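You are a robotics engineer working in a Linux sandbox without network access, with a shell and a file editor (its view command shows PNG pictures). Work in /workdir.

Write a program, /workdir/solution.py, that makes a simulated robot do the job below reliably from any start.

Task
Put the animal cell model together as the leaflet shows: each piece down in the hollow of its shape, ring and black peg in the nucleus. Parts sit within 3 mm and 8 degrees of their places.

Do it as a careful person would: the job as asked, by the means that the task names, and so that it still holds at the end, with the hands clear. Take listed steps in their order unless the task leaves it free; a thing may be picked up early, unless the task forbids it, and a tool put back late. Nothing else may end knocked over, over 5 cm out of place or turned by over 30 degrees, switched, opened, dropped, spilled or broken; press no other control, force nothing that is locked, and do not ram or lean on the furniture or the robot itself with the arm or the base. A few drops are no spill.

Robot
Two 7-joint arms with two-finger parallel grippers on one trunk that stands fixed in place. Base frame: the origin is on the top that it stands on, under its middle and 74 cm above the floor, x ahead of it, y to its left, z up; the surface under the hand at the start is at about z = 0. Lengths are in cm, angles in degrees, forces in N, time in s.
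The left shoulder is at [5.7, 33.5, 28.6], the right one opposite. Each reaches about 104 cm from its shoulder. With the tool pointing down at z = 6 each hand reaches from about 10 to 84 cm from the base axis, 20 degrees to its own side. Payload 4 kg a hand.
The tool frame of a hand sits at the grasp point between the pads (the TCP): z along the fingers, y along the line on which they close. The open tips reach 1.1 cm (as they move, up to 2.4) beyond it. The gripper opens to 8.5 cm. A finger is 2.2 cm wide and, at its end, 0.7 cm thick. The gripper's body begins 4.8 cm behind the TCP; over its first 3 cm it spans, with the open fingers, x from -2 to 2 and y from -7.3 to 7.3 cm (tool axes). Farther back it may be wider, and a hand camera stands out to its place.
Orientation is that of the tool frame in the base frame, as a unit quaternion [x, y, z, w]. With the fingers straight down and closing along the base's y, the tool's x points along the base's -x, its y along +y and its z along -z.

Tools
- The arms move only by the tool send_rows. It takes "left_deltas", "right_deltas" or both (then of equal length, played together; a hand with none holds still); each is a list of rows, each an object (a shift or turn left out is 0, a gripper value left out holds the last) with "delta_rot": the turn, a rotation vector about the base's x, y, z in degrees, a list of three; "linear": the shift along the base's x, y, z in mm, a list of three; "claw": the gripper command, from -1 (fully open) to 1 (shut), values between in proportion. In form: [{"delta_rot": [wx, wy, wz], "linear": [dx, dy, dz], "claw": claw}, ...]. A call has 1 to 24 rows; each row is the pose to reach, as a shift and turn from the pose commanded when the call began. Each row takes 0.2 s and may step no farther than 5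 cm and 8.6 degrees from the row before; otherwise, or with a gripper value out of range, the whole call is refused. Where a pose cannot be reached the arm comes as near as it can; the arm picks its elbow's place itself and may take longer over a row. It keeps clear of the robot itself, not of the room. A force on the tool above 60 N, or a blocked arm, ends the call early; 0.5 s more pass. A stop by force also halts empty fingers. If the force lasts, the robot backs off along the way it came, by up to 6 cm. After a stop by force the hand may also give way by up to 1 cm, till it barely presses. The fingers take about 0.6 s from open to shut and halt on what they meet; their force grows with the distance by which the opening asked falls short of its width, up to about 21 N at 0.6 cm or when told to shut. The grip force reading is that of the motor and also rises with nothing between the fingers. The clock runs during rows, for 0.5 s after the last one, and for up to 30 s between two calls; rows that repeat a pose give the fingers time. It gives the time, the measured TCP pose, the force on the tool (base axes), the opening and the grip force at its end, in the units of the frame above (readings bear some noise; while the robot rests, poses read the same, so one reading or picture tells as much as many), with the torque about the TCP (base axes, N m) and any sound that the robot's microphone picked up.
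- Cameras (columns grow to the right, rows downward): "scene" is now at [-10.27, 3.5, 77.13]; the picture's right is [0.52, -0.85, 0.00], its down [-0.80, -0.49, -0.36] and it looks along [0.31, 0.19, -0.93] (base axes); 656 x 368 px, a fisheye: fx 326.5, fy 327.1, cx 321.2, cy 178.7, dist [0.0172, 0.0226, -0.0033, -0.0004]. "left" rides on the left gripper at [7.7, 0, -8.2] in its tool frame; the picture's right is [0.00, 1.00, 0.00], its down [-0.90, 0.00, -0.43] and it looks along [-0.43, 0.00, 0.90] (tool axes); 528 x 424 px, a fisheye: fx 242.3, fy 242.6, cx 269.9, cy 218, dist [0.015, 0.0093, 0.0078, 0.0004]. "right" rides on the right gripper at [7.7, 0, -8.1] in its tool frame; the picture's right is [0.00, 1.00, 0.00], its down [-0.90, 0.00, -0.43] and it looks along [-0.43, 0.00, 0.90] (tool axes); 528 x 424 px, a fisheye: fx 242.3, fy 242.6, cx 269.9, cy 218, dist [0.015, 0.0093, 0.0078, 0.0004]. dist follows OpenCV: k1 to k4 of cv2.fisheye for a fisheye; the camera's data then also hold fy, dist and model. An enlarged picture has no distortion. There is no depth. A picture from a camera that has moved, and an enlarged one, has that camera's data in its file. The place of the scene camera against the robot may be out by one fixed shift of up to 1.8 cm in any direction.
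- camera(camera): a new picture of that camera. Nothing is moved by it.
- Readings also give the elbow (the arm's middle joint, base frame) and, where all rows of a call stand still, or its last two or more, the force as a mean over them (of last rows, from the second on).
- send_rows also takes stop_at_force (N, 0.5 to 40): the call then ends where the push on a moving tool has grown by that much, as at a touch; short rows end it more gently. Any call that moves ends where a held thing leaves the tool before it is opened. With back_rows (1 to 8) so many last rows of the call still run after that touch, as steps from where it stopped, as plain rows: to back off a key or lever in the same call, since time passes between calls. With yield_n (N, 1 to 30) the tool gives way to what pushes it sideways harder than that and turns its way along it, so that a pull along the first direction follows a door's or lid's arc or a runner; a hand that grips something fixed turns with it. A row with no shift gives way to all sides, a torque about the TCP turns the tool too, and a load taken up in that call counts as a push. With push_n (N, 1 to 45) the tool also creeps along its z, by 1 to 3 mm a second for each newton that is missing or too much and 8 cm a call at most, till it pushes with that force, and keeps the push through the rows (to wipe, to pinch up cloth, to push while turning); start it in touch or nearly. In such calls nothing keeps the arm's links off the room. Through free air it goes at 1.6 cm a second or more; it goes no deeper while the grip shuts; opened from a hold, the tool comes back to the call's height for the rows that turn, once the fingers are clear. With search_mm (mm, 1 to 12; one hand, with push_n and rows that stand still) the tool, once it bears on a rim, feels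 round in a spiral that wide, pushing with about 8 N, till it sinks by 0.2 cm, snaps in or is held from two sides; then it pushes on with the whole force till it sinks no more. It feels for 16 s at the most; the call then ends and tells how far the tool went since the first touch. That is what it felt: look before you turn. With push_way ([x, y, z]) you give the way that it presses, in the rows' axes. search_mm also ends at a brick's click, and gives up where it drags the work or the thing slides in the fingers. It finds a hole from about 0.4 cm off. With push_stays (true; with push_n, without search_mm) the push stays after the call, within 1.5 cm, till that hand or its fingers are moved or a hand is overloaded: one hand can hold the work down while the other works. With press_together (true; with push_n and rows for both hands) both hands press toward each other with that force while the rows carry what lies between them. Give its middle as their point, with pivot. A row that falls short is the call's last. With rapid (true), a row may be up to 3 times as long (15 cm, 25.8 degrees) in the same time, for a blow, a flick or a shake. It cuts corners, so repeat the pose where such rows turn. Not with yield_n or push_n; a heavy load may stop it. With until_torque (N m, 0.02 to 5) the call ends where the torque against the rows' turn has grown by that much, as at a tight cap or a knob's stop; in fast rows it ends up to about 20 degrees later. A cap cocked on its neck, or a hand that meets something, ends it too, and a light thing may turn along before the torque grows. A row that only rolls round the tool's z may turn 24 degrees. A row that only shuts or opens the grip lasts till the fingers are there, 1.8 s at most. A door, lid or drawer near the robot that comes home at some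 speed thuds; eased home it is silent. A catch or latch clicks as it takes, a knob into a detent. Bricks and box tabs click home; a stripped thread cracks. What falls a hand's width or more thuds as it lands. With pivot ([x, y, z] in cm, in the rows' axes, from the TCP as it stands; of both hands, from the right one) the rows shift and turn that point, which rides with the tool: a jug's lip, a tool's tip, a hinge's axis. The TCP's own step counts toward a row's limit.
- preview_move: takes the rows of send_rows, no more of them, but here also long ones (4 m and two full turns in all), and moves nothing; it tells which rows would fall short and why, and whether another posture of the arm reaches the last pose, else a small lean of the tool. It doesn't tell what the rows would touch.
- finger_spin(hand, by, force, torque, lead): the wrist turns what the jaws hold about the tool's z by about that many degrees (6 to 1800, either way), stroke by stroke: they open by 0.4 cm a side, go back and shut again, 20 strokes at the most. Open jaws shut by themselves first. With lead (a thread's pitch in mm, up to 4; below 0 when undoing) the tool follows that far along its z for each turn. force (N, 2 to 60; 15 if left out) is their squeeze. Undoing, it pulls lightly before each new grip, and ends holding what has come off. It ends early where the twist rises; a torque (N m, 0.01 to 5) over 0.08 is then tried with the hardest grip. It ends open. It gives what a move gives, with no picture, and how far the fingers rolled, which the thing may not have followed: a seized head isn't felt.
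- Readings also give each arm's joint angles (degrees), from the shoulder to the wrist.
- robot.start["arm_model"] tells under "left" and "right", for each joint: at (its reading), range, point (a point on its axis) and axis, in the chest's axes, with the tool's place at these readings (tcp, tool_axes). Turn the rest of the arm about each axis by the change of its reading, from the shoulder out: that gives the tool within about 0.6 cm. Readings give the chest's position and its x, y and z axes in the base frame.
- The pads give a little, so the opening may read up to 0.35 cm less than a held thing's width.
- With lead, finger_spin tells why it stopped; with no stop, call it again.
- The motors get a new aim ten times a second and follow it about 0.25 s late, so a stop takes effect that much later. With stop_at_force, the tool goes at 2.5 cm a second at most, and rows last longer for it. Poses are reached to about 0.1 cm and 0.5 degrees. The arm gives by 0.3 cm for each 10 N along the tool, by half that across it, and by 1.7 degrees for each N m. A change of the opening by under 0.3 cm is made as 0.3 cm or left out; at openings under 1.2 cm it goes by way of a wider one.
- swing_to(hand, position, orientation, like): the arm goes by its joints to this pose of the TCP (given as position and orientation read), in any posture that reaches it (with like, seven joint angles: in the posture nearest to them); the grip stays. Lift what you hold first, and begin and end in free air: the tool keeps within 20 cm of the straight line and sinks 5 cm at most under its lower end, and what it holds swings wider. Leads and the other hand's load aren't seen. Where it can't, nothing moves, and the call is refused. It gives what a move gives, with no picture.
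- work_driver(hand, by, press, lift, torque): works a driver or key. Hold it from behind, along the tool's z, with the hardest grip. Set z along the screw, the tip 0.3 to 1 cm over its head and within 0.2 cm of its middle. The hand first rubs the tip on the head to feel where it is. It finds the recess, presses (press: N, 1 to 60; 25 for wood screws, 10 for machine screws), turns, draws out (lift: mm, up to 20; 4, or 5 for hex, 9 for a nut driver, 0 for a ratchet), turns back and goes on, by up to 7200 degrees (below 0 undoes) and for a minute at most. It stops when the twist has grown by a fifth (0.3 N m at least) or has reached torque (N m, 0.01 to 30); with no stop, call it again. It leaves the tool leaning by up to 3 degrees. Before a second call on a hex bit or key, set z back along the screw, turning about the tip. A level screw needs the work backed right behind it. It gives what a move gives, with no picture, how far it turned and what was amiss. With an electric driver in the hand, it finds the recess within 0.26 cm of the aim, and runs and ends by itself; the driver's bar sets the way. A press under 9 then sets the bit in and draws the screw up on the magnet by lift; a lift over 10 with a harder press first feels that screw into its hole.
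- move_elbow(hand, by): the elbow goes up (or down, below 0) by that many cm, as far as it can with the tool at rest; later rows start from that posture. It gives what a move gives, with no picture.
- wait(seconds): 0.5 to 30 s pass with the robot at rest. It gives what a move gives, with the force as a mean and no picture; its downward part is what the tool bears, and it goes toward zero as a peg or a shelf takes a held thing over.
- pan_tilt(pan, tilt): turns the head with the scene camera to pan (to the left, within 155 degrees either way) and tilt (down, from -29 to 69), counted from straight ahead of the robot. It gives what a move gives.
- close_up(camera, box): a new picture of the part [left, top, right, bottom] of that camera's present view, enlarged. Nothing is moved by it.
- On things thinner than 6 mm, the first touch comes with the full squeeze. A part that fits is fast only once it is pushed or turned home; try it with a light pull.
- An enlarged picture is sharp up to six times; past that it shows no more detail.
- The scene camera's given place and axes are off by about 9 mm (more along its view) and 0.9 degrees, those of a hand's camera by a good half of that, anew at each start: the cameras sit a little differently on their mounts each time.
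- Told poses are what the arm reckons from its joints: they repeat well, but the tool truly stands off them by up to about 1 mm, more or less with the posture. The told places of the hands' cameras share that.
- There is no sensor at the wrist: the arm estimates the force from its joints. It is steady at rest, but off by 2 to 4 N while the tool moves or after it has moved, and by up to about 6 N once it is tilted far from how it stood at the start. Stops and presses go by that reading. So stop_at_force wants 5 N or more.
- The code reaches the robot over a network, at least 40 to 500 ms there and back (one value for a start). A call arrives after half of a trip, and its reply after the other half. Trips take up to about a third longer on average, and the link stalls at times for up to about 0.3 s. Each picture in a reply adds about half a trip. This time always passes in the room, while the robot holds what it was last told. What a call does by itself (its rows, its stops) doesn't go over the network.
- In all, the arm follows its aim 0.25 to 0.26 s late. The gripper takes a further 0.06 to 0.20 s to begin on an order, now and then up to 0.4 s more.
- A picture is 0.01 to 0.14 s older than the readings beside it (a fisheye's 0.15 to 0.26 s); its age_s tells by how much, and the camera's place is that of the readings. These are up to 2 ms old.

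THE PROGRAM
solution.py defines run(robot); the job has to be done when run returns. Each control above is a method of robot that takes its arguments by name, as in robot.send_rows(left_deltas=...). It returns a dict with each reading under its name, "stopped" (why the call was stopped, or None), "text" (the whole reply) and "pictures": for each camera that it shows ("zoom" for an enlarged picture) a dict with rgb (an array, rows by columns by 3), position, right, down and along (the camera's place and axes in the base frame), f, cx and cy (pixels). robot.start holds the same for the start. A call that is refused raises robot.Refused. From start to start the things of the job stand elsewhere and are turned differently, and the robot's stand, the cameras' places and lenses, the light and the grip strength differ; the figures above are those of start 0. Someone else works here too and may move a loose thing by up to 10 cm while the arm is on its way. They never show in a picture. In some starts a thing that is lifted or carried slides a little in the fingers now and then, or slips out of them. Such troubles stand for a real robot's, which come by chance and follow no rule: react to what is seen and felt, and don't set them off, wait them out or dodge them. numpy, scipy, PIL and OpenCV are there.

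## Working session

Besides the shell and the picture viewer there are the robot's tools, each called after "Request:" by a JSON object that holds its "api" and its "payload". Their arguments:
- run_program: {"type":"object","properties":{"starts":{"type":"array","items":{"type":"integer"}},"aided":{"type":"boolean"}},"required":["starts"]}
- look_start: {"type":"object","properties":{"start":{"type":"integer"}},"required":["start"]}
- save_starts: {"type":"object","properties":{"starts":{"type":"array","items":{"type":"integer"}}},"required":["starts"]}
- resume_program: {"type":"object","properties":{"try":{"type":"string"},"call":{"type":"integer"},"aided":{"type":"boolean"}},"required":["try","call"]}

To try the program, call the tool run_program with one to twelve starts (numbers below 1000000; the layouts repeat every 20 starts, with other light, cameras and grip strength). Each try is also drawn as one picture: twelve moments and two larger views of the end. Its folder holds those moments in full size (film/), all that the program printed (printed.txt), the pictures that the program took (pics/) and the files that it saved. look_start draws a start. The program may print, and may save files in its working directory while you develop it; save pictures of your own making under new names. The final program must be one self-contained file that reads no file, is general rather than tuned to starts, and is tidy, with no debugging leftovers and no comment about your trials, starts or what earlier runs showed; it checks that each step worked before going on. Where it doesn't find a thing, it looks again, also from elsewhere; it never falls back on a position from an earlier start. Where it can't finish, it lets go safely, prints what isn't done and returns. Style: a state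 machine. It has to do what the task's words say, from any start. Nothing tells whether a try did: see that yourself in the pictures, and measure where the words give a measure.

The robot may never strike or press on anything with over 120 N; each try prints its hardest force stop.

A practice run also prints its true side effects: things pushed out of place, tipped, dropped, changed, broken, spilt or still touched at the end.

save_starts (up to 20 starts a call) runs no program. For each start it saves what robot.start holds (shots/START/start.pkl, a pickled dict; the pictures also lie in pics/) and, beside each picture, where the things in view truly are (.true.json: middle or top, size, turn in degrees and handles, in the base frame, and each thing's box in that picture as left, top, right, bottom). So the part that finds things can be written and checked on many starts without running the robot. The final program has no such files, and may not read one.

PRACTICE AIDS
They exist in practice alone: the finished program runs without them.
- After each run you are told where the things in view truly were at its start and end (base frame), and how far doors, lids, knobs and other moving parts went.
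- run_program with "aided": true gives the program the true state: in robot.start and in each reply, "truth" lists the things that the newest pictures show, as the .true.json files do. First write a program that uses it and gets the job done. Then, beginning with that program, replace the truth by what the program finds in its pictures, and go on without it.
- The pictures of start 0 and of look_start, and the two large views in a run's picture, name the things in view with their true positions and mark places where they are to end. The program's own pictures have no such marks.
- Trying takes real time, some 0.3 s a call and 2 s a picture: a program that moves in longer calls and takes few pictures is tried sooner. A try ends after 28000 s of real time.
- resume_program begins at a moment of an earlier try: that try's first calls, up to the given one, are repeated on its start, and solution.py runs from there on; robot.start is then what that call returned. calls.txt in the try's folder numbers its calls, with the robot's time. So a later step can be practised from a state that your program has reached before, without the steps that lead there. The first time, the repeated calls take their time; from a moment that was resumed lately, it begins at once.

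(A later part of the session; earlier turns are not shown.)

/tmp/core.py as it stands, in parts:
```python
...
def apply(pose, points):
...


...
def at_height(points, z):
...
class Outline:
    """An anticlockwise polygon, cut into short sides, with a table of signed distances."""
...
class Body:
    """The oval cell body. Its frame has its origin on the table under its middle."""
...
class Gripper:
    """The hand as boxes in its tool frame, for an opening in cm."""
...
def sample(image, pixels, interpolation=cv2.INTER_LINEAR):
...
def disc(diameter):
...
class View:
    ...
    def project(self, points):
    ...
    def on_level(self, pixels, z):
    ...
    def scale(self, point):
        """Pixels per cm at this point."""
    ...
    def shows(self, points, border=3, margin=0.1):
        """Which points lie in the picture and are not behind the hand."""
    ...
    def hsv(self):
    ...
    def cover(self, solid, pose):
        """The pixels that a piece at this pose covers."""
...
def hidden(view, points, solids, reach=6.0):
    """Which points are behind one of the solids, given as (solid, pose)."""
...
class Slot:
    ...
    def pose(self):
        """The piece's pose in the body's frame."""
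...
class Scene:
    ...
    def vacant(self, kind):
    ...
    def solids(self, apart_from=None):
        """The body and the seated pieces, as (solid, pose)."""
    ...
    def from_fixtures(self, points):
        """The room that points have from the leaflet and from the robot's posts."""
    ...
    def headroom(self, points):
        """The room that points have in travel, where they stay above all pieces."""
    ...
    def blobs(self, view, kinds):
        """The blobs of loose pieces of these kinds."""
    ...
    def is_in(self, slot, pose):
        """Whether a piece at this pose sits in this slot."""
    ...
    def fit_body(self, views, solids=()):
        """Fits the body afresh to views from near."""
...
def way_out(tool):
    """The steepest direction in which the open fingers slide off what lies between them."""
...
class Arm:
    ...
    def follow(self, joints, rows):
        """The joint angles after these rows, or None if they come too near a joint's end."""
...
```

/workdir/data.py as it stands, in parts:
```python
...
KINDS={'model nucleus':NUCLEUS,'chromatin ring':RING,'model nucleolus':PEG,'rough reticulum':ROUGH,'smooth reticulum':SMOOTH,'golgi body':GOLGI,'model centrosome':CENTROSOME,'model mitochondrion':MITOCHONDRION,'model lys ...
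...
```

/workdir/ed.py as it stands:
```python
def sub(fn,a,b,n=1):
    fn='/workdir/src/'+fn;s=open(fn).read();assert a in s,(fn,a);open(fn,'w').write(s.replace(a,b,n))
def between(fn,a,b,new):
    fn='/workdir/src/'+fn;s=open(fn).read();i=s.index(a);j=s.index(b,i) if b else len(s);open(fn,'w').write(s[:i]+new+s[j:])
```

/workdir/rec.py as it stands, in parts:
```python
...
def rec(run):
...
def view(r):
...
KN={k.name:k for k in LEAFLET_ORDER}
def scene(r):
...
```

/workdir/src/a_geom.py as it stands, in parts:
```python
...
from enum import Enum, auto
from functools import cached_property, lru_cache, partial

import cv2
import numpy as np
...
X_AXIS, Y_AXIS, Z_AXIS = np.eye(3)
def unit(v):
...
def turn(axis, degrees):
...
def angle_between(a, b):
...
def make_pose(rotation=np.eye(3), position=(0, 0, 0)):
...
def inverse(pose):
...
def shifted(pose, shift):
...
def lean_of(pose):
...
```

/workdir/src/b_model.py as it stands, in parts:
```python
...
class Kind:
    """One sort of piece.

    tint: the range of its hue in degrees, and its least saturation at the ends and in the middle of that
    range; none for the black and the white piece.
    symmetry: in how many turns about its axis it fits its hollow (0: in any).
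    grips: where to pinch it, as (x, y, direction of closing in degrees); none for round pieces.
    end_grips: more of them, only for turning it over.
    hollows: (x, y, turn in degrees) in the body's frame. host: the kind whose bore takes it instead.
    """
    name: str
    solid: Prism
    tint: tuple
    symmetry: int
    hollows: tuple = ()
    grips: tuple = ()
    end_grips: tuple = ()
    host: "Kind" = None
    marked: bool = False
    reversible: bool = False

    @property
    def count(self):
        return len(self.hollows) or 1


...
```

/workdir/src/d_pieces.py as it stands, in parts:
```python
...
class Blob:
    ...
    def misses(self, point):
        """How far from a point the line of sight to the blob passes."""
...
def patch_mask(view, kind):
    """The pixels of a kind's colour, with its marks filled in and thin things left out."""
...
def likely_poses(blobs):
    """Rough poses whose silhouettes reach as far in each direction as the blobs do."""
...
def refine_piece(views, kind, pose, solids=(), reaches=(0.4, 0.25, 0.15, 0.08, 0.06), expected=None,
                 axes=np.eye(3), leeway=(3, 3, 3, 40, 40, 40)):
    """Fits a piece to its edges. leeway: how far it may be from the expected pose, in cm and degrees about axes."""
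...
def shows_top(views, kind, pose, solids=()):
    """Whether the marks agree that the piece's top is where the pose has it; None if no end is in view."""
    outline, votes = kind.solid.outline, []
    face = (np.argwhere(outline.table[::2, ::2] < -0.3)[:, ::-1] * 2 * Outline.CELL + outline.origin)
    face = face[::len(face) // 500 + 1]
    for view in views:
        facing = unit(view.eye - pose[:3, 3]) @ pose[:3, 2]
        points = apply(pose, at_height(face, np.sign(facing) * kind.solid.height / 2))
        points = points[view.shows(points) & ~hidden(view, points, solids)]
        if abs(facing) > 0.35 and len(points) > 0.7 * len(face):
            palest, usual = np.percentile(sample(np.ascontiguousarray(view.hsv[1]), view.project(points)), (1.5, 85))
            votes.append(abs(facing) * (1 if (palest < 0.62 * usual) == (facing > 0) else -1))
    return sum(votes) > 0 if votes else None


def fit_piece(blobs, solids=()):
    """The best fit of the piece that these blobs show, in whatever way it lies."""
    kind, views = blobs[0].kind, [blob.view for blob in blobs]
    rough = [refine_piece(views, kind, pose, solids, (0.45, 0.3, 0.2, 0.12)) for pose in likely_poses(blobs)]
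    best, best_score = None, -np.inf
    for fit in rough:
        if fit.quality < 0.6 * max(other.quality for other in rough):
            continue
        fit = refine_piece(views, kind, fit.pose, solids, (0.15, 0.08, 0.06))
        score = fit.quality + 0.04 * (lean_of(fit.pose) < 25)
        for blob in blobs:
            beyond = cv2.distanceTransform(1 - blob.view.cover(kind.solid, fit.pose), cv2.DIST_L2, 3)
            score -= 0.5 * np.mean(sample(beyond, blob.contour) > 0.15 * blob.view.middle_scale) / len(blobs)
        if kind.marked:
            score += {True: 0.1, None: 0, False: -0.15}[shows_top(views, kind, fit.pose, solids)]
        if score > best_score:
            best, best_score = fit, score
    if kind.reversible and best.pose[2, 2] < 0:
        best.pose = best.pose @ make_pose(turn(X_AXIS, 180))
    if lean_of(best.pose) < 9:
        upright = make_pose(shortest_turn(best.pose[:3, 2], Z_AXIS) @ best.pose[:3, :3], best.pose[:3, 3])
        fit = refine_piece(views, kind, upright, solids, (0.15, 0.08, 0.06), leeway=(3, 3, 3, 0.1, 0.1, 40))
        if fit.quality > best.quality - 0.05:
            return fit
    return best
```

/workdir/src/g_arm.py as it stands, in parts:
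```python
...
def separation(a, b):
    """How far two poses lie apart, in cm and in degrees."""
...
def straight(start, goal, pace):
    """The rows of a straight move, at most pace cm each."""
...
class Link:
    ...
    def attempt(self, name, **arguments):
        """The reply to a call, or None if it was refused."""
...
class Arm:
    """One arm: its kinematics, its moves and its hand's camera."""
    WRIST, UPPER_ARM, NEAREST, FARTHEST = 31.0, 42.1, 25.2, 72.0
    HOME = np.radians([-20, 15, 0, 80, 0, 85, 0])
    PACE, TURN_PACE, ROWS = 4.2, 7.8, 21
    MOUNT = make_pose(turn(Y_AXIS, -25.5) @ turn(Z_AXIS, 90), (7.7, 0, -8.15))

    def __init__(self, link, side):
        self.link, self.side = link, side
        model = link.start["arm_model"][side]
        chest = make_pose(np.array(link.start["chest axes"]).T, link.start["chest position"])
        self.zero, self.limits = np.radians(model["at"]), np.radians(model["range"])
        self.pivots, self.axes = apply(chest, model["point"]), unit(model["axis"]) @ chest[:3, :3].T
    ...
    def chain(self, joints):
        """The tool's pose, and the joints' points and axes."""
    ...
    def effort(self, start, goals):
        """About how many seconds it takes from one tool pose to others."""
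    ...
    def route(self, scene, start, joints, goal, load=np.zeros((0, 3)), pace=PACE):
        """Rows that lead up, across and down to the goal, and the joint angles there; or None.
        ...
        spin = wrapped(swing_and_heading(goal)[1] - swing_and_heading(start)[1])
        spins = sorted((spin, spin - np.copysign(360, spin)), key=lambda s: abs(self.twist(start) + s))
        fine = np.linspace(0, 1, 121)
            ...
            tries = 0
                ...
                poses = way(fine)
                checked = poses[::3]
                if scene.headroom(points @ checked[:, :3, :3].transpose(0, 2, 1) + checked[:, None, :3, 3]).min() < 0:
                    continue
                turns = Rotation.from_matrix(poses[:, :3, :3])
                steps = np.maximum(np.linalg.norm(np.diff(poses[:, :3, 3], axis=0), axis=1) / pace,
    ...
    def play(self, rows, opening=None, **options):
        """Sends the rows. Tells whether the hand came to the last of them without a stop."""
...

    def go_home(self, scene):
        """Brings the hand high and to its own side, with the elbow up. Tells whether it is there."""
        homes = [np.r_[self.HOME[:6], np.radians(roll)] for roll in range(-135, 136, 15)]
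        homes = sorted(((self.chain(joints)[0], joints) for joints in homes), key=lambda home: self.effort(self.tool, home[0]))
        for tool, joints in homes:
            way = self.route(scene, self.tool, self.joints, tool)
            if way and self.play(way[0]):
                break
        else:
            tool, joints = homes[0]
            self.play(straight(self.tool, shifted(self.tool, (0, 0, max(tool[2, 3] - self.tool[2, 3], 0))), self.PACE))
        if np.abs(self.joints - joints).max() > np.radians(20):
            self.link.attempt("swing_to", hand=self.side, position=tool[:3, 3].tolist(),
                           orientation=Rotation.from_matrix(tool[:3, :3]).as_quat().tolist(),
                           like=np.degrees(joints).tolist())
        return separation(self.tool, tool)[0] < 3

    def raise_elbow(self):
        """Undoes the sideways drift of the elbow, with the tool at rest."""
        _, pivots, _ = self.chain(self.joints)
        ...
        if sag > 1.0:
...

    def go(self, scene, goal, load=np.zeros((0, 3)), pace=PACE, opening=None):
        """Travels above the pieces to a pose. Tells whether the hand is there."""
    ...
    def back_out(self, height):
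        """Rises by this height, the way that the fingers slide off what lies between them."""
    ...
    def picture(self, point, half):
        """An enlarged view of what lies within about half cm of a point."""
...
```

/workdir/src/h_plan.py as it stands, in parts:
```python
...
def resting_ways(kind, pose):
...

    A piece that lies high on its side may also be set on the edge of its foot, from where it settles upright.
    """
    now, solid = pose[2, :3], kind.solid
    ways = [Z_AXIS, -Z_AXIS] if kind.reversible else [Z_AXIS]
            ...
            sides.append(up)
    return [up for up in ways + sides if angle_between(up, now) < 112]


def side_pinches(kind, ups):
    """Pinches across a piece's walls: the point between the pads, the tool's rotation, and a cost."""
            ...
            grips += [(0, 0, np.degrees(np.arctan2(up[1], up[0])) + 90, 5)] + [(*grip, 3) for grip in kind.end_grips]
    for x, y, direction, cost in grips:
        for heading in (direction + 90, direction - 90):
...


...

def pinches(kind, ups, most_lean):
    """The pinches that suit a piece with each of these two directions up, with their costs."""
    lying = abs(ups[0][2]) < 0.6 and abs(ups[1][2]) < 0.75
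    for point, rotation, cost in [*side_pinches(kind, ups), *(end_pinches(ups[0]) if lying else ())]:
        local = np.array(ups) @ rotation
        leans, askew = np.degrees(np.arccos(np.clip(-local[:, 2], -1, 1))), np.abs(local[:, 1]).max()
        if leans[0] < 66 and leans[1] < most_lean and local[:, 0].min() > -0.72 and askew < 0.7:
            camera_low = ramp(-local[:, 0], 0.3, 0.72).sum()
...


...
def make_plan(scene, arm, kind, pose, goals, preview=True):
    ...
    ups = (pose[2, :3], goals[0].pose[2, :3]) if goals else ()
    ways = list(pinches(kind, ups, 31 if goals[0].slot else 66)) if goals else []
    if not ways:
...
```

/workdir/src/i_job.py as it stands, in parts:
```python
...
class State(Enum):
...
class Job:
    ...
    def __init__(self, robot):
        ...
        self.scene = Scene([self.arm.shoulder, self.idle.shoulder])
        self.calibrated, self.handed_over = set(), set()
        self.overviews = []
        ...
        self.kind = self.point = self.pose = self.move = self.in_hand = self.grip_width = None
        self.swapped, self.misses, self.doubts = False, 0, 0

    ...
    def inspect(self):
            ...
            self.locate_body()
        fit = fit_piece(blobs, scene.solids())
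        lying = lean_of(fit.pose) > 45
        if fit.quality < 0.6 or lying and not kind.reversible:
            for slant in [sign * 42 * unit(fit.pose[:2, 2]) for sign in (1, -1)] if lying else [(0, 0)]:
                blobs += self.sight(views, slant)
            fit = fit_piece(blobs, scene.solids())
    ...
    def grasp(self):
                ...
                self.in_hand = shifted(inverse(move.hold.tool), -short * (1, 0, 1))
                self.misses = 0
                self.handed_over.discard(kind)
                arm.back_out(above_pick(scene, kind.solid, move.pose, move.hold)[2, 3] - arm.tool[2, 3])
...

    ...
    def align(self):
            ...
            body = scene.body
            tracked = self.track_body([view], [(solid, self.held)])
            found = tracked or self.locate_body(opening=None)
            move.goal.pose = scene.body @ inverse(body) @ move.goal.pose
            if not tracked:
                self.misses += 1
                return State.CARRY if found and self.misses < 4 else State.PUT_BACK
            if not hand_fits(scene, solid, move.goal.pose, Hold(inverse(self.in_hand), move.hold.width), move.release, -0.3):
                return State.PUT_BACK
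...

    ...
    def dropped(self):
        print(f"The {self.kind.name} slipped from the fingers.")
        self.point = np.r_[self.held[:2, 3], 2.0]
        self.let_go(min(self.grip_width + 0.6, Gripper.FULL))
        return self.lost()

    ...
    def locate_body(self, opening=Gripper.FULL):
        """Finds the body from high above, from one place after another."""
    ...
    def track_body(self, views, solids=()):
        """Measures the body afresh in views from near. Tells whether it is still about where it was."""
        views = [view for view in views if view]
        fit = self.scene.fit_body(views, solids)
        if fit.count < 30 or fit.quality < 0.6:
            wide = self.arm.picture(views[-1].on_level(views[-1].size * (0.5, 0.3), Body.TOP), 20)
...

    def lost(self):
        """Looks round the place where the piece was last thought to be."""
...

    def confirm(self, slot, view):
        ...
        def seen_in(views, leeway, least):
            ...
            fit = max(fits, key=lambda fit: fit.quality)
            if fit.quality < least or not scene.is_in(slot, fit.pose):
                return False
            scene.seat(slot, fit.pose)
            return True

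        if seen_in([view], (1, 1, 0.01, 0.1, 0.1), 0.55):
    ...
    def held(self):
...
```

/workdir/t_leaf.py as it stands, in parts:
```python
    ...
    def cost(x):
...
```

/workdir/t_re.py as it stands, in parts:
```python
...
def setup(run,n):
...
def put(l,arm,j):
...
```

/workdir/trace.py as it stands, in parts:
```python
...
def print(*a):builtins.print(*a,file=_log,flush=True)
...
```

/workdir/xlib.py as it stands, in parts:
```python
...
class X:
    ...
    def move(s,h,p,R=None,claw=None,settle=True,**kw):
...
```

```bash
cd /workdir && cp -r src src_011 && cat > e1.py <<'EOF'
from ed import *
# 1 route leniency
sub('g_arm.py','''                checked = poses[::3]
                if scene.headroom(points @ checked[:, :3, :3].transpose(0, 2, 1) + checked[:, None, :3, 3]).min() < 0:
                    continue
''','''                room = scene.headroom(points @ poses[::3, :3, :3].transpose(0, 2, 1) + poses[::3, None, :3, 3]).min(1)
                if room.min() < (room[0] - 0.3 if room[0] < 0 else 0) or room[-1] < 0:
                    continue
''')
between('g_arm.py','    def go_home(self, scene):','    def raise_elbow','''    def go_home(self, scene):
        """Brings the hand high and to its own side, with the elbow up. Tells whether it is there."""
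        postures = [np.r_[self.HOME[:6], np.radians(roll)] for roll in range(-135, 136, 15)]
        homes = sorted(((self.chain(joints)[0], joints) for joints in postures),
                       key=lambda home: self.effort(self.tool, home[0]))
        for inward in (0, 8, 8):
            tool, joints = next((home for home in homes if self.go(scene, home[0])), homes[0])
            if separation(self.tool, tool)[0] < 3:
                break
            shift = inward * unit((self.MIDDLE - self.tool[:3, 3]) * (1, 1, 0))
            shift[2] = np.clip(tool[2, 3] - self.tool[2, 3], 0, 10)
            self.play(straight(self.tool, shifted(self.tool, shift), 2.0))
        if np.abs(self.joints - joints).max() > np.radians(20):
            self.link.attempt("swing_to", hand=self.side, position=tool[:3, 3].tolist(),
                              orientation=Rotation.from_matrix(tool[:3, :3]).as_quat().tolist(),
                              like=np.degrees(joints).tolist())
        return separation(self.tool, tool)[0] < 3

''')
sub('g_arm.py','''    PACE, TURN_PACE, ROWS''','''    MIDDLE = np.array([30.0, 0.0, 0.0])
    PACE, TURN_PACE, ROWS''')
# 2
sub('h_plan.py','''    return [up for up in ways + sides if angle_between(up, now) < 112]''',
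'''    return [up for up in ways + sides if angle_between(up, now) < 112] + [-Z_AXIS] * (lean_of(pose) > 145)''')
sub('h_plan.py','''    A piece that lies high on its side may also be set on the edge of its foot, from where it settles upright.
''','''    A piece that lies high on its side may also be set on the edge of its foot, from where it settles upright.
    One that cannot be turned where it lies is first moved as it is.
''')
# 3
sub('d_pieces.py','''        points = points[view.shows(points) & ~hidden(view, points, solids)]
        if abs''','''        points = points[view.shows(points) & ~hidden(view, points, solids)]
        patch = cv2.erode(patch_mask(view, kind), disc(0.3 * view.middle_scale))
        points = points[sample(patch, view.project(points), cv2.INTER_NEAREST) > 0] if len(points) else points
        if abs''')
between('d_pieces.py','def fit_piece(','    if kind.reversible and best.pose[2, 2] < 0:','''def fit_piece(blobs, solids, tumbled):
    """The best fit of the piece that these blobs show, in whatever way it lies.

    tumbled: whether it may well be upside down.
    """
    kind, views = blobs[0].kind, [blob.view for blob in blobs]

    def finished(pose):
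        fit = refine_piece(views, kind, pose, solids, (0.15, 0.08, 0.06))
        score = fit.quality + 0.04 * (lean_of(fit.pose) < 25) + 0.035 * (tumbled and lean_of(fit.pose) > 155)
        for blob in blobs:
            beyond = cv2.distanceTransform(1 - blob.view.cover(kind.solid, fit.pose), cv2.DIST_L2, 3)
            score -= 0.5 * np.mean(sample(beyond, blob.contour) > 0.15 * blob.view.middle_scale) / len(blobs)
        if kind.marked:
            score += {True: 0.1, None: 0, False: -0.15}[shows_top(views, kind, fit.pose, solids)]
        return score, fit

    rough = [refine_piece(views, kind, pose, solids, (0.45, 0.3, 0.2, 0.12)) for pose in likely_poses(blobs)]
    least = 0.6 * max(fit.quality for fit in rough)
    best = max((finished(fit.pose) for fit in rough if fit.quality >= least), key=itemgetter(0))
    best = max(best, finished(best[1].pose @ make_pose(turn(Y_AXIS, 180))), key=itemgetter(0))[1]
''')
sub('a_geom.py','''from functools import cached_property, lru_cache, partial
''','''from functools import cached_property, lru_cache, partial
from operator import itemgetter
''')
sub('i_job.py','fit_piece(blobs, scene.solids())','fit_piece(blobs, scene.solids(), kind in self.tumbled)',2)
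sub('i_job.py','''        self.calibrated, self.handed_over = set(), set()''','''        self.calibrated, self.handed_over, self.tumbled = set(), set(), set()''')
sub('i_job.py','''        lying = lean_of(fit.pose) > 45
''','''        lying = lean_of(fit.pose) > 45
        if lying:
            self.tumbled.add(kind)
''')
sub('i_job.py','''        self.point = np.r_[self.held[:2, 3], 2.0]
''','''        self.tumbled.add(self.kind)
        self.point = np.r_[self.held[:2, 3], 2.0]
''')
sub('i_job.py','''            if fit.quality < least or not scene.is_in(slot, fit.pose):
                return False
''','''            if fit.quality < least or not scene.is_in(slot, fit.pose):
                return False
            if kind.marked and shows_top(views, kind, fit.pose, scene.solids(slot)) is False:
                return False
''')
# 4
sub('i_job.py','''            tracked = self.track_body([view], [(solid, self.held)])
            found = tracked or self.locate_body(opening=None)
            move.goal.pose = scene.body @ inverse(body) @ move.goal.pose
            if not tracked:
                self.misses += 1
                return State.CARRY if found and self.misses < 4 else State.PUT_BACK
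''','''            tracked = self.track_body([view], [(solid, self.held)]) or self.body_trusted
            self.body_trusted = tracked or self.locate_body(opening=None)
            move.goal.pose = scene.body @ inverse(body) @ move.goal.pose
            if not tracked:
                return State.CARRY if self.body_trusted else State.PUT_BACK
''')
sub('i_job.py','''                self.misses = 0
''','''                self.misses, self.body_trusted = 0, False
''')
sub('i_job.py','''        self.misses += 1
        self.arm.back_out(1.5''','''        self.misses, self.body_trusted = self.misses + 1, False
        self.arm.back_out(1.5''')
sub('i_job.py','''        self.swapped, self.misses, self.doubts = False, 0, 0''','''        self.swapped = self.body_trusted = False
        self.misses = self.doubts = 0''')
between('i_job.py','''        fit = self.scene.fit_body(views, solids)
''','    def lost(self):','''        fits = [self.scene.fit_body(views, solids)]
        if fits[0].count < 30 or fits[0].quality < 0.6:
            wide = self.arm.picture(views[-1].on_level(views[-1].size * (0.5, 0.3), Body.TOP), 20)
            fits.append(self.scene.fit_body(views + [wide], solids))
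        fits = [fit for fit in fits if fit.quality > 0.5 and fit.count >= 20]
        if fits:
            self.scene.body = fits[-1].pose
        return bool(fits)

''')
EOF
python3 e1.py && grep -n "postures" src/*.py; cat t_re.py; cat t9.py; cat data.py | head -40
```

```text
src/d_pieces.py:97:def postures(kind):
src/d_pieces.py:117:    turns, sorts = postures(kind)
src/g_arm.py:236:        postures = [np.r_[self.HOME[:6], np.radians(roll)] for roll in range(-135, 136, 15)]
src/g_arm.py:237:        homes = sorted(((self.chain(joints)[0], joints) for joints in postures),
from rec import *
class L:
    def call(self,*a,**k):return None
    attempt=call
def setup(run,n):
    R=rec(run);r=R[n]
    l=L();s=int(run.split('start')[1])%20
    l.start=pickle.load(open(f'shots/{s}/start.pkl','rb'));l.readings=dict(l.start);arms={k:Arm(l,k) for k in('left','right')}
    sc=scene(r);sc.posts=Scene([a.shoulder for a in arms.values()]).posts
    for q in R[:n+1]:
        if q['state'] in('survey',) and q['leaflet'] is not None:
            s2=scene(q);s2.ground=sc.ground;s2.map_ground([view(q)])
    return R,r,l,arms,sc
def put(l,arm,j):
    T=arm.chain(j)[0];l.readings.update({arm.side+'_position':T[:3,3],arm.side+'_orientation':Rotation.from_matrix(T[:3,:3]).as_quat(),arm.side+'_joint angles':np.degrees(j)})
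def place(l,sc,arm,T):
    for r in (0,-1.5,1.5):
        j=np.r_[arm.HOME[:6],r];w=arm.route(sc,arm.chain(j)[0],j,T)
        if w:put(l,arm,w[1]);return True
tl=lambda T:round(np.degrees(np.arcsin(T[2,0])))
def say(p):
    if not p:return None
    return f"{'slot' if p.goal.slot else 'SPOT'} {p.goal.pose[:2,3].round()} up {p.goal.pose[2,:3].round(1)} tilt {tl(p.pose@p.hold.tool)}/{tl(p.goal.pose@p.hold.tool)} w{p.hold.width:.2f} +{p.opening-p.hold.width:.1f}/{p.release-p.hold.width:.1f} c{p.cost:.1f} at {p.hold.tool[:3,3].round(1)}"
def replan(run,ns):
    R,r,l,arms,sc=setup(run,ns[-1]);k=KN[r['kind']];arm=arms[r['side']];other=[a for a in arms.values() if a is not arm][0]
    vs=[view(R[n]) for n in ns];bl=[max(sc.blobs(v,[k]),key=lambda b:b.weight) for v in vs]
    f=fit_piece(bl,sc.solids());pose=levelled(k,f.pose);sc.map_ground(vs,(k.solid,pose))
    print(place(l,sc,arm,r['tool']),pose.round(2),sc.body[:3,3],yaw_of(sc.body),sc.leaflet[:3,3],yaw_of(sc.leaflet))
    put(l,other,np.r_[arm.HOME[:6],0])
    return sc,arm,other,k,pose
if __name__=='__main__':
    import sys
    sc,arm,other,k,pose=replan(sys.argv[1],[int(a) for a in sys.argv[2:]])
    print('own',say(plan_for_slot(sc,arm,k,pose)));print('rival',say(plan_for_slot(sc,other,k,pose)))
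    print('spot own',say(plan_for_spot(sc,arm,arm,k,pose)));print('spot other',say(plan_for_spot(sc,arm,other,k,pose)))
    print([ (sc.body@s.pose)[:3,3] for s in sc.vacant(k)])
from rec import *
from multiprocessing import Pool
def prof(v,k,pose):
    o=k.solid.outline;facing=unit(v.eye-pose[:3,3])@pose[:3,2];s=np.sign(facing)
    out=[]
    ds=np.arange(0.0,0.62,0.04)
    g=v.logarithm.mean(2);G=np.hypot(cv2.Sobel(g,cv2.CV_32F,1,0),cv2.Sobel(g,cv2.CV_32F,0,1))/8*v.scale(pose[:3,3])
    for d in ds:
        P=apply(pose,at_height(o.middles-d*o.normals,s*k.solid.height/2));out.append(np.percentile(sample(G,v.project(P)),50))
    return facing,np.array(out)
def one(run):
    R=rec(run);out=[];n=0
    groups={}
    for n,r in enumerate(R):
        if r['state']=='inspect' and r['kind'] in('vacuole','lysosome'):
            if n-1 in groups and R[n-1]['kind']==r['kind']:groups[n]=groups.pop(n-1)+[n]
            else:groups[n]=[n]
    for ns in groups.values():
        k=KN[R[ns[0]]['kind']];sc=scene(R[ns[0]]);vs=[view(R[n]) for n in ns[:4]]
        bl=[min(sc.blobs(v,[k]),key=lambda b:b.misses(R[ns[-1]]['point']),default=None) for v in vs]
        if None in bl or len(bl)<2:continue
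        f=fit_piece(bl,sc.solids());t=min([t for t in R[ns[0]]['truth'] if KINDS.get(t['name']) is k],key=lambda t:np.linalg.norm(t['centre']-f.pose[:3,3]))
        a=refine_piece(vs,k,f.pose,sc.solids(),(.15,.08,.06));b=refine_piece(vs,k,f.pose@make_pose(turn(X_AXIS,180)),sc.solids(),(.15,.08,.06))
        s=f"{run[-4:]} {ns[0]} {k.name[:4]} tilt {t['tilt']} lean {lean_of(f.pose):.0f} q {a.quality:.2f} flip {b.quality:.2f}"
        out.append((k.name,t['tilt'],a.quality-b.quality,s))
    return out
if __name__=='__main__':
    runs=[d.split('/')[1] for d in sorted(glob.glob('runs/01[01]_*/rec.pkl'))]
    A=sum(Pool(2).map(one,runs),[])
    for k in('vacuole','lysosome'):
        print(k,np.sort([a[2] for a in A if a[0]==k and a[1]<30]).round(2))
    for a in A:
        if a[1]>=30:print(a[3])
    print([t for t in rec('011_start117')[74]['truth'] if 'rough' in t['name']])
import dev;dev.load();from core import *
import pickle,glob,time;from mont import *
RUNS={int(f.split('start')[1].split('/')[0]):f for f in sorted(glob.glob('runs/00[678]*/data.pkl'))}
def load(s):
    D=pickle.load(open(RUNS[s],'rb'))
    D['corr']={k:(Camera(*c) if isinstance(c,tuple) else Camera(c),B) for k,(c,B) in D['corr'].items()}
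    D['V']={k:View(p,D['corr'][p['side']][0],p['tool'],p['opening']) for k,p in D['views'].items()}
    return D
KINDS={'model nucleus':NUCLEUS,'chromatin ring':RING,'model nucleolus':PEG,'rough reticulum':ROUGH,'smooth reticulum':SMOOTH,'golgi body':GOLGI,'model centrosome':CENTROSOME,'model mitochondrion':MITOCHONDRION,'model lysosome':LYSOSOME,'model vacuole':VACUOLE,'model peroxisome':PEROXISOME}
def true_pose(t):
    k=KINDS[t['name']];o=k.solid.outline.points
    if k is SMOOTH:
        q=o@turn(Z_AXIS,20)[:2,:2].T;c=(q.max(0)+q.min(0))/2
        return flat_pose(*t['centre'],t['yaw'])@flat_pose(-c[0],-c[1],0,20)
    return flat_pose(*t['centre'],t['yaw'])@make_pose(position=np.r_[-(o.max(0)+o.min(0))/2,0])
def pairs(D):
    for k,p in D['views'].items():
        if 'target' in p and k.endswith('_0'):
            yield k[:-2],p['target'],[D['V'][j] for j in D['V'] if j.startswith(k[:-1])],p['side']
```

```bash
cd /workdir && cat > e2.py <<'EOF'
from ed import *
between('g_arm.py','        postures = [np.r_','            shift = inward','''        rolled = [np.r_[self.HOME[:6], np.radians(roll)] for roll in range(-135, 136, 15)]
        homes = sorted(((self.chain(joints)[0], joints) for joints in rolled),
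                       key=lambda home: self.effort(self.tool, home[0]))
        for inward in (0, 8, 8):
            tool, joints = next((home for home in homes if self.route(scene, self.tool, self.joints, home[0])), homes[0])
            if self.go(scene, tool):
                break
''')
EOF
python3 e2.py; sed -i 's/fit_piece(bl,sc.solids())/fit_piece(bl,sc.solids(),True)/' t_re.py t9.py
cat > t10.py <<'EOF'
from rec import *
from multiprocessing import Pool
def one(run):
    R=rec(run);out=[]
    for n,r in enumerate(R):
        if r['state'] in('check','review') and r['kind']:
            sc=scene(r);v=None
            if r['state']=='check':
                k=KN[r['kind']]
                if not k.marked:continue
                slots=[min(sc.vacant(k),key=lambda s:np.linalg.norm((sc.body@s.pose)[:3,3]-r['point']))] if sc.vacant(k) else []
            else: slots=[s for s in sc.seated if s.kind.marked]
            v=view(r)
            if v.middle_scale<9:continue
            for s in slots:
                p=sc.body@s.pose
                if not v.shows(p[None,:3,3],30)[0]:continue
                out.append((run,n,r['state'],s.kind.name,shows_top([v],s.kind,p,sc.solids(s)),round(v.middle_scale)))
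    return out
if __name__=='__main__':
    runs=[d.split('/')[1] for d in sorted(glob.glob('runs/01[01]_*/rec.pkl'))]
    A=sum(Pool(2).map(one,runs),[])
    print(Counter((a[2],a[3],a[4]) for a in A))
    print([a for a in A if a[4] is False][:40])
EOF
time python3 t10.py
```

```text
Counter({('review', 'mitochondrion', np.True_): 322, ('review', 'golgi body', np.True_): 162, ('review', 'smooth reticulum', np.True_): 119, ('review', 'centrosome', np.True_): 114, ('review', 'peroxisome', np.True_): 114, ('review', 'rough reticulum', np.True_): 87, ('check', 'mitochondrion', np.True_): 72, ('review', 'centrosome', np.False_): 53, ('review', 'mitochondrion', None): 51, ('review', 'centrosome', None): 50, ('review', 'mitochondrion', np.False_): 39, ('check', 'centrosome', np.True_): 28, ('review', 'golgi body', np.False_): 27, ('review', 'smooth reticulum', None): 27, ('check', 'peroxisome', np.True_): 23, ('check', 'smooth reticulum', np.True_): 22, ('check', 'golgi body', np.True_): 22, ('review', 'rough reticulum', np.False_): 21, ('review', 'golgi body', None): 20, ('check', 'rough reticulum', np.True_): 19, ('review', 'peroxisome', np.False_): 10, ('review', 'rough reticulum', None): 6, ('check', 'centrosome', np.False_): 2, ('review', 'peroxisome', None): 2, ('review', 'smooth reticulum', np.False_): 1, ('check', 'rough reticulum', None): 1})
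[]
real	0m15.745s
user	0m28.162s
sys	0m0.807s
```

```bash
cd /workdir && cat > t11.py <<'EOF'
from t_re import *
R=rec('011_start117')
print([(n,R[n]['state'],R[n]['side']) for n in range(50,80)])
R,r,l,arms,sc=setup('011_start117',52);arm=arms['right']
put(l,arm,r['joints']);print(arm.tool[:3,3],r['tool'][:3,3])
T=r['tool'].copy()
for dz in(-6,-4,-2,0):
    T2=shifted(arm.tool,way_out(arm.tool)*dz);j=arm.follow(r['joints'],[T2])
    ok=[bool(arm.route(sc,T2,j,arm.chain(np.r_[arm.HOME[:6],np.radians(roll)])[0])) for roll in range(-135,136,45)]
    print(dz,T2[:3,3].round(1),sc.from_fixtures(apply(T2,Gripper.HULL)).min().round(2),ok)
for dz in(2,4,6):
    T2=shifted(arm.tool,way_out(arm.tool)*dz);j=arm.follow(r['joints'],[T2])
    ok=[bool(arm.route(sc,T2,j,arm.chain(np.r_[arm.HOME[:6],np.radians(roll)])[0])) for roll in range(-135,136,45)]
    print(dz,T2[:3,3].round(1),sc.from_fixtures(apply(T2,Gripper.HULL)).min().round(2),ok)
EOF
python3 t11.py; python3 t_re.py 011_start117 73 74
```

```text
[(50, 'inspect', 'right'), (51, 'inspect', 'right'), (52, 'grasp', 'right'), (53, 'seek', 'left'), (54, 'seek', 'left'), (55, 'seek', 'left'), (56, 'seek', 'left'), (57, 'seek', 'left'), (58, 'seek', 'left'), (59, 'seek', 'left'), (60, 'seek', 'left'), (61, 'seek', 'left'), (62, 'seek', 'left'), (63, 'seek', 'left'), (64, 'seek', 'left'), (65, 'inspect', 'left'), (66, 'inspect', 'left'), (67, 'inspect', 'left'), (68, 'inspect', 'left'), (69, 'inspect', 'right'), (70, 'inspect', 'right'), (71, 'inspect', 'right'), (72, 'inspect', 'right'), (73, 'inspect', 'left'), (74, 'inspect', 'left'), (75, 'inspect', 'right'), (76, 'inspect', 'right'), (77, 'inspect', 'right'), (78, 'inspect', 'right'), (79, 'inspect', 'left')]
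[18.56212991 30.98977692 10.75571082] [18.61 30.9  10.74]
-6 [19.2 31.2  4.8] 0.73 [True, True, True, True, True, True, True]
-4 [19.  31.1  6.8] 0.55 [True, True, True, True, True, True, True]
-2 [18.8 31.1  8.8] 0.38 [True, True, True, True, True, True, True]
0 [18.6 31.  10.8] 0.21 [True, True, True, True, True, True, True]
2 [18.3 30.9 12.7] 0.05 [True, True, True, True, True, True, True]
4 [18.1 30.9 14.7] -0.11 [True, True, True, True, True, True, True]
6 [17.9 30.8 16.7] -0.27 [True, True, True, True, True, True, True]
True [[ 0.17  0.99  0.   15.43]
 [ 0.99 -0.17 -0.   29.55]
 [-0.    0.   -1.    1.24]
 [ 0.    0.    0.    1.  ]] [3.38377285e+01 1.11924729e+01 3.37945234e-02] -89.2582502676655 [52.8 11.8  0. ] 0.0
own None
rival None
spot own None
spot other None
[array([39.15733987, 15.89173241,  3.73379381])]
```

```bash
cd /workdir && python3 t_re.py 011_start117 75 76; cat > t10.py <<'EOF'
from rec import *
from multiprocessing import Pool
def ratio(view,kind,pose,solids):
    outline=kind.solid.outline
    face = (np.argwhere(outline.table[::2, ::2] < -0.3)[:, ::-1] * 2 * Outline.CELL + outline.origin)
    face = face[::len(face) // 500 + 1]
    facing = unit(view.eye - pose[:3, 3]) @ pose[:3, 2]
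    points = apply(pose, at_height(face, np.sign(facing) * kind.solid.height / 2))
    points = points[view.shows(points) & ~hidden(view, points, solids)]
    patch = cv2.erode(patch_mask(view, kind), disc(0.3 * view.middle_scale))
    points = points[sample(patch, view.project(points), cv2.INTER_NEAREST) > 0] if len(points) else points
    if abs(facing) > 0.35 and len(points) > 0.7 * len(face):
        palest, usual = np.percentile(sample(np.ascontiguousarray(view.hsv[1]), view.project(points)), (1.5, 85))
        return palest/usual
def one(run):
    R=rec(run);out=[]
    for n,r in enumerate(R):
        if r['state'] in('check','review') and r['kind']:
            sc=scene(r);v=None
            if r['state']=='check':
                k=KN[r['kind']]
                if not k.marked:continue
                slots=[min(sc.vacant(k),key=lambda s:np.linalg.norm((sc.body@s.pose)[:3,3]-r['point']))] if sc.vacant(k) else []
            else: slots=[s for s in sc.seated if s.kind.marked]
            v=view(r)
            for s in slots:
                p=sc.body@s.pose
                if not v.shows(p[None,:3,3],30)[0]:continue
                x=ratio(v,s.kind,p,sc.solids(s))
                if x:out.append((run,n,r['state'],s.kind.name,x,round(v.middle_scale)))
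        if r['state']=='inspect' and KN[r['kind']].marked:
            k=KN[r['kind']]
            for t in r['truth']:
                if KINDS.get(t['name']) is k and t.get('tilt',0)>170 and np.linalg.norm(t['centre']-r['point'])<3:
                    sc=scene(r);v=view(r);b=sc.blobs(v,[k])
                    if b:
                        f=fit_piece([max(b,key=lambda b:b.weight)],sc.solids(),True)
                        out.append((run,n,'UPSIDE',k.name,ratio(v,k,f.pose,sc.solids()),round(v.middle_scale)))
    return out
if __name__=='__main__':
    runs=[d.split('/')[1] for d in sorted(glob.glob('runs/01[01]_*/rec.pkl'))]
    A=sum(Pool(2).map(one,runs),[])
    for k in KN.values():
        for lo,hi in((0,13),(13,22),(22,999)):
            x=[a[4] for a in A if a[3]==k.name and lo<=a[5]<hi and a[2]!='UPSIDE']
            if x:print(k.name,lo,len(x),np.percentile(x,(0,50,90,98,100)).round(2))
    print([(a[0][-3:],a[1],a[3][:4],a[4] and round(float(a[4]),2)) for a in A if a[2]=='UPSIDE'])
    print([(a[0],a[1],a[3][:4],round(float(a[4]),2),a[5]) for a in A if a[2]!='UPSIDE' and a[5]>=22 and a[4]>.6])
EOF
time python3 t10.py
```

```text
True [[ 0.17  0.99 -0.   15.42]
 [ 0.99 -0.17  0.   29.57]
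 [ 0.   -0.   -1.    1.34]
 [ 0.    0.    0.    1.  ]] [3.38377285e+01 1.11924729e+01 3.37945234e-02] -89.2582502676655 [52.8 11.8  0. ] 0.0
own None
rival None
spot own None
spot other None
[array([39.15733987, 15.89173241,  3.73379381])]
rough reticulum 0 29 [0.56 0.73 0.81 0.83 0.84]
rough reticulum 13 25 [0.15 0.42 0.52 0.53 0.54]
rough reticulum 22 80 [0.08 0.36 0.44 0.47 0.49]
smooth reticulum 0 36 [0.44 0.53 0.61 0.65 0.68]
smooth reticulum 13 36 [0.18 0.36 0.39 0.4  0.4 ]
smooth reticulum 22 78 [0.04 0.32 0.36 0.38 0.45]
golgi body 0 35 [0.6  0.7  0.79 0.82 0.84]
golgi body 13 41 [0.25 0.43 0.53 0.58 0.61]
golgi body 22 142 [0.08 0.36 0.48 0.5  0.56]
centrosome 0 5 [0.78 0.79 0.81 0.81 0.81]
centrosome 13 28 [0.54 0.68 0.78 0.79 0.79]
centrosome 22 164 [0.13 0.52 0.64 0.69 0.71]
mitochondrion 0 80 [0.51 0.67 0.78 0.82 0.83]
mitochondrion 13 100 [0.23 0.46 0.54 0.58 0.59]
mitochondrion 22 280 [0.12 0.38 0.49 0.52 0.54]
peroxisome 0 50 [0.43 0.66 0.74 0.77 0.77]
peroxisome 13 30 [0.12 0.33 0.45 0.46 0.46]
peroxisome 22 89 [0.03 0.23 0.32 0.35 0.37]
[('t16', 75, 'mito', 0.89), ('t16', 76, 'mito', 0.84), ('t16', 77, 'mito', 0.88), ('t16', 78, 'mito', 0.87), ('117', 65, 'roug', 0.97), ('117', 66, 'roug', 0.93), ('117', 67, 'roug', 0.98), ('117', 68, 'roug', 0.93), ('117', 69, 'roug', 0.95), ('117', 70, 'roug', 0.96), ('117', 71, 'roug', 0.91), ('117', 72, 'roug', 0.95), ('117', 73, 'roug', 0.97), ('117', 74, 'roug', 0.94), ('117', 75, 'roug', 0.95), ('117', 76, 'roug', 0.96), ('117', 77, 'roug', 0.95), ('117', 78, 'roug', 0.99), ('117', 79, 'roug', 0.95), ('117', 80, 'roug', 0.94), ('117', 163, 'roug', 0.95), ('117', 164, 'roug', 0.96), ('117', 165, 'roug', 0.92), ('117', 166, 'roug', 0.97), ('117', 167, 'roug', 0.97), ('117', 168, 'roug', 0.96), ('117', 169, 'roug',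 0.95), ('117', 170, 'roug', 0.96), ('117', 171, 'roug', 0.93), ('117', 172, 'roug', 0.94), ('117', 210, 'roug', 0.94), ('117', 211, 'roug', 0.96), ('117', 212, 'roug', 0.93), ('117', 213, 'roug', 0.95), ('117', 214, 'roug', 0.95), ('117', 215, 'roug', 0.95), ('117', 216, 'roug', 0.95), ('117', 217, 'roug', 0.96), ('117', 218, 'roug', 0.95), ('117', 219, 'roug', 0.95), ('117', 220, 'roug', 0.95), ('117', 221, 'roug', 0.94), ('117', 222, 'roug', 0.9), ('117', 223, 'roug', 0.92), ('117', 235, 'roug', 0.94), ('117', 236, 'roug', 0.96), ('117', 237, 'roug', 0.93), ('117', 238, 'roug', 0.93), ('117', 239, 'roug', 0.97), ('117', 240, 'roug', 0.95), ('117', 241, 'roug', 0.95), ('117', 242, 'roug', 0.96), ('117', 243, 'roug', 0.93), ('117', 244, 'roug', 0.98)]
[('010_start0', 68, 'cent', 0.6, 33), ('010_start0', 117, 'cent', 0.62, 26), ('010_start13', 150, 'cent', 0.63, 29), ('010_start18', 143, 'cent', 0.68, 29), ('010_start18', 145, 'cent', 0.61, 32), ('010_start18', 164, 'cent', 0.7, 29), ('010_start18', 166, 'cent', 0.62, 32), ('010_start18', 187, 'cent', 0.69, 32), ('010_start18', 190, 'cent', 0.7, 29), ('011_start103', 119, 'cent', 0.63, 29), ('011_start103', 122, 'cent', 0.63, 28), ('011_start103', 124, 'cent', 0.63, 32), ('011_start104', 64, 'cent', 0.63, 33), ('011_start104', 116, 'cent', 0.64, 32), ('011_start104', 120, 'cent', 0.64, 30), ('011_start104', 122, 'cent', 0.64, 29), ('011_start104', 123, 'cent', 0.66, 26), ('011_start104', 126, 'cent', 0.63, 31), ('011_start104', 140, 'cent', 0.61, 29), ('011_start104', 141, 'cent', 0.65, 27), ('011_start104', 142, 'cent', 0.61, 32), ('011_start104', 143, 'cent', 0.63, 32), ('011_start104', 146, 'cent', 0.63, 32), ('011_start110', 62, 'cent', 0.63, 34), ('011_start114', 117, 'cent', 0.64, 30), ('011_start114', 119, 'cent',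 0.67, 29), ('011_start117', 153, 'cent', 0.6, 33), ('011_start117', 176, 'cent', 0.69, 33), ('011_start117', 177, 'cent', 0.64, 29), ('011_start117', 227, 'cent', 0.69, 33), ('011_start117', 228, 'cent', 0.64, 29), ('011_start119', 132, 'cent', 0.62, 27), ('011_start119', 133, 'cent', 0.61, 32), ('011_start119', 134, 'cent', 0.62, 32), ('011_start119', 135, 'cent', 0.66, 32), ('011_start18', 138, 'cent', 0.71, 29), ('011_start18', 140, 'cent', 0.61, 32)]
real	0m30.103s
user	0m48.086s
sys	0m0.876s
```

```bash
cd /workdir && cat > e3.py <<'EOF'
from ed import *
between('h_plan.py','def side_pinches(','    for x, y, direction, cost in grips','''def side_pinches(kind, ups, to_slot):
    """Pinches across a piece's walls: the point between the pads, the tool's rotation, and a cost."""
    grips = [(*grip, 0.7 * rank) for rank, grip in enumerate(kind.grips)]
    grips = grips or [(0, 0, direction, 0) for direction in range(0, 180, 15)]
    grips += [(*grip, 3 if abs(ups[0][2] * ups[1][2]) < 0.5 else 6) for grip in kind.end_grips if not to_slot]
    grips += [(0, 0, np.degrees(np.arctan2(up[1], up[0])) + 90, 5) for up in ups if kind.grips and abs(up[2]) < 0.5]
''')
sub('h_plan.py','def pinches(kind, ups, most_lean):','def pinches(kind, ups, to_slot):')
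sub('h_plan.py','*side_pinches(kind, ups),','*side_pinches(kind, ups, to_slot),')
sub('h_plan.py','leans[1] < most_lean and','leans[1] < (31 if to_slot else 66) and')
sub('h_plan.py','pinches(kind, ups, 31 if goals[0].slot else 66)','pinches(kind, ups, bool(goals[0].slot))')
sub('b_model.py','end_grips: more of them, only for turning it over.','end_grips: more of them, not for setting it into its hollow.')
sub('d_pieces.py','''        if abs(facing) > 0.35 and len(points) > 0.7 * len(face):''','''        if abs(facing) > 0.35 and len(points) > 0.7 * len(face) and view.scale(pose[:3, 3]) > 20:''')
sub('d_pieces.py','palest < 0.62 * usual','palest < 0.78 * usual')
sub('d_pieces.py','return sum(votes) > 0 if votes else None','return bool(sum(votes) > 0) if votes else None')
sub('d_pieces.py','None if no end is in view.','None if no end is in clear view.')
EOF
python3 e3.py; python3 t_re.py 011_start117 75 76; cat > t12.py <<'EOF'
from rec import *
from multiprocessing import Pool
def one(run):
    R=rec(run);out=[];groups={}
    for n,r in enumerate(R):
        if r['state']=='inspect':
            if n-1 in groups and R[n-1]['kind']==r['kind'] and R[n-1]['side']==r['side'] and len(groups[n-1])<4:groups[n]=groups.pop(n-1)+[n]
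            else:groups[n]=[n]
    for ns in groups.values():
        k=KN[R[ns[0]]['kind']];sc=scene(R[ns[0]])
        ts=[t for t in R[ns[-1]]['truth'] if KINDS.get(t['name']) is k and np.linalg.norm(t['centre']-R[ns[-1]]['point'])<4]
        if not ts:continue
        t=min(ts,key=lambda t:np.linalg.norm(t['centre']-R[ns[-1]]['point']))
        if t.get('tilt',0)<10 and k.name not in('vacuole','lysosome','centrosome'):continue
        vs=[v for v in(view(R[n]) for n in ns) if v.middle_scale>20]
        bl=[min(sc.blobs(v,[k]),key=lambda b:b.misses(np.array(t['centre'])),default=None) for v in vs]
        bl=[b for b in bl if b and b.misses(np.array(t['centre']))<2]
        if len(bl)<2:continue
        f=fit_piece(bl,sc.solids(),True)
        out.append((run,ns[0],k.name[:5],t.get('tilt',0),round(lean_of(f.pose)),round(f.quality,2)))
    return out
if __name__=='__main__':
    runs=[d.split('/')[1] for d in sorted(glob.glob('runs/01[01]_*/rec.pkl'))]
    A=sum(Pool(2).map(one,runs),[])
    print(len(A),sum(a[3]>10 for a in A))
    for a in A:
        if abs(a[3]-a[4])>10 and not(a[2] in('chrom','black') and abs(180-a[3]-a[4])<10):print(a)
EOF
time python3 t12.py
```

```text
True [[ 0.17  0.99 -0.   15.42]
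 [ 0.99 -0.17  0.   29.57]
 [ 0.   -0.   -1.    1.34]
 [ 0.    0.    0.    1.  ]] [3.38377285e+01 1.11924729e+01 3.37945234e-02] -89.2582502676655 [52.8 11.8  0. ] 0.0
own None
rival None
spot own None
spot other None
[array([39.15733987, 15.89173241,  3.73379381])]
183 90
real	0m51.766s
user	1m28.009s
sys	0m1.496s
```

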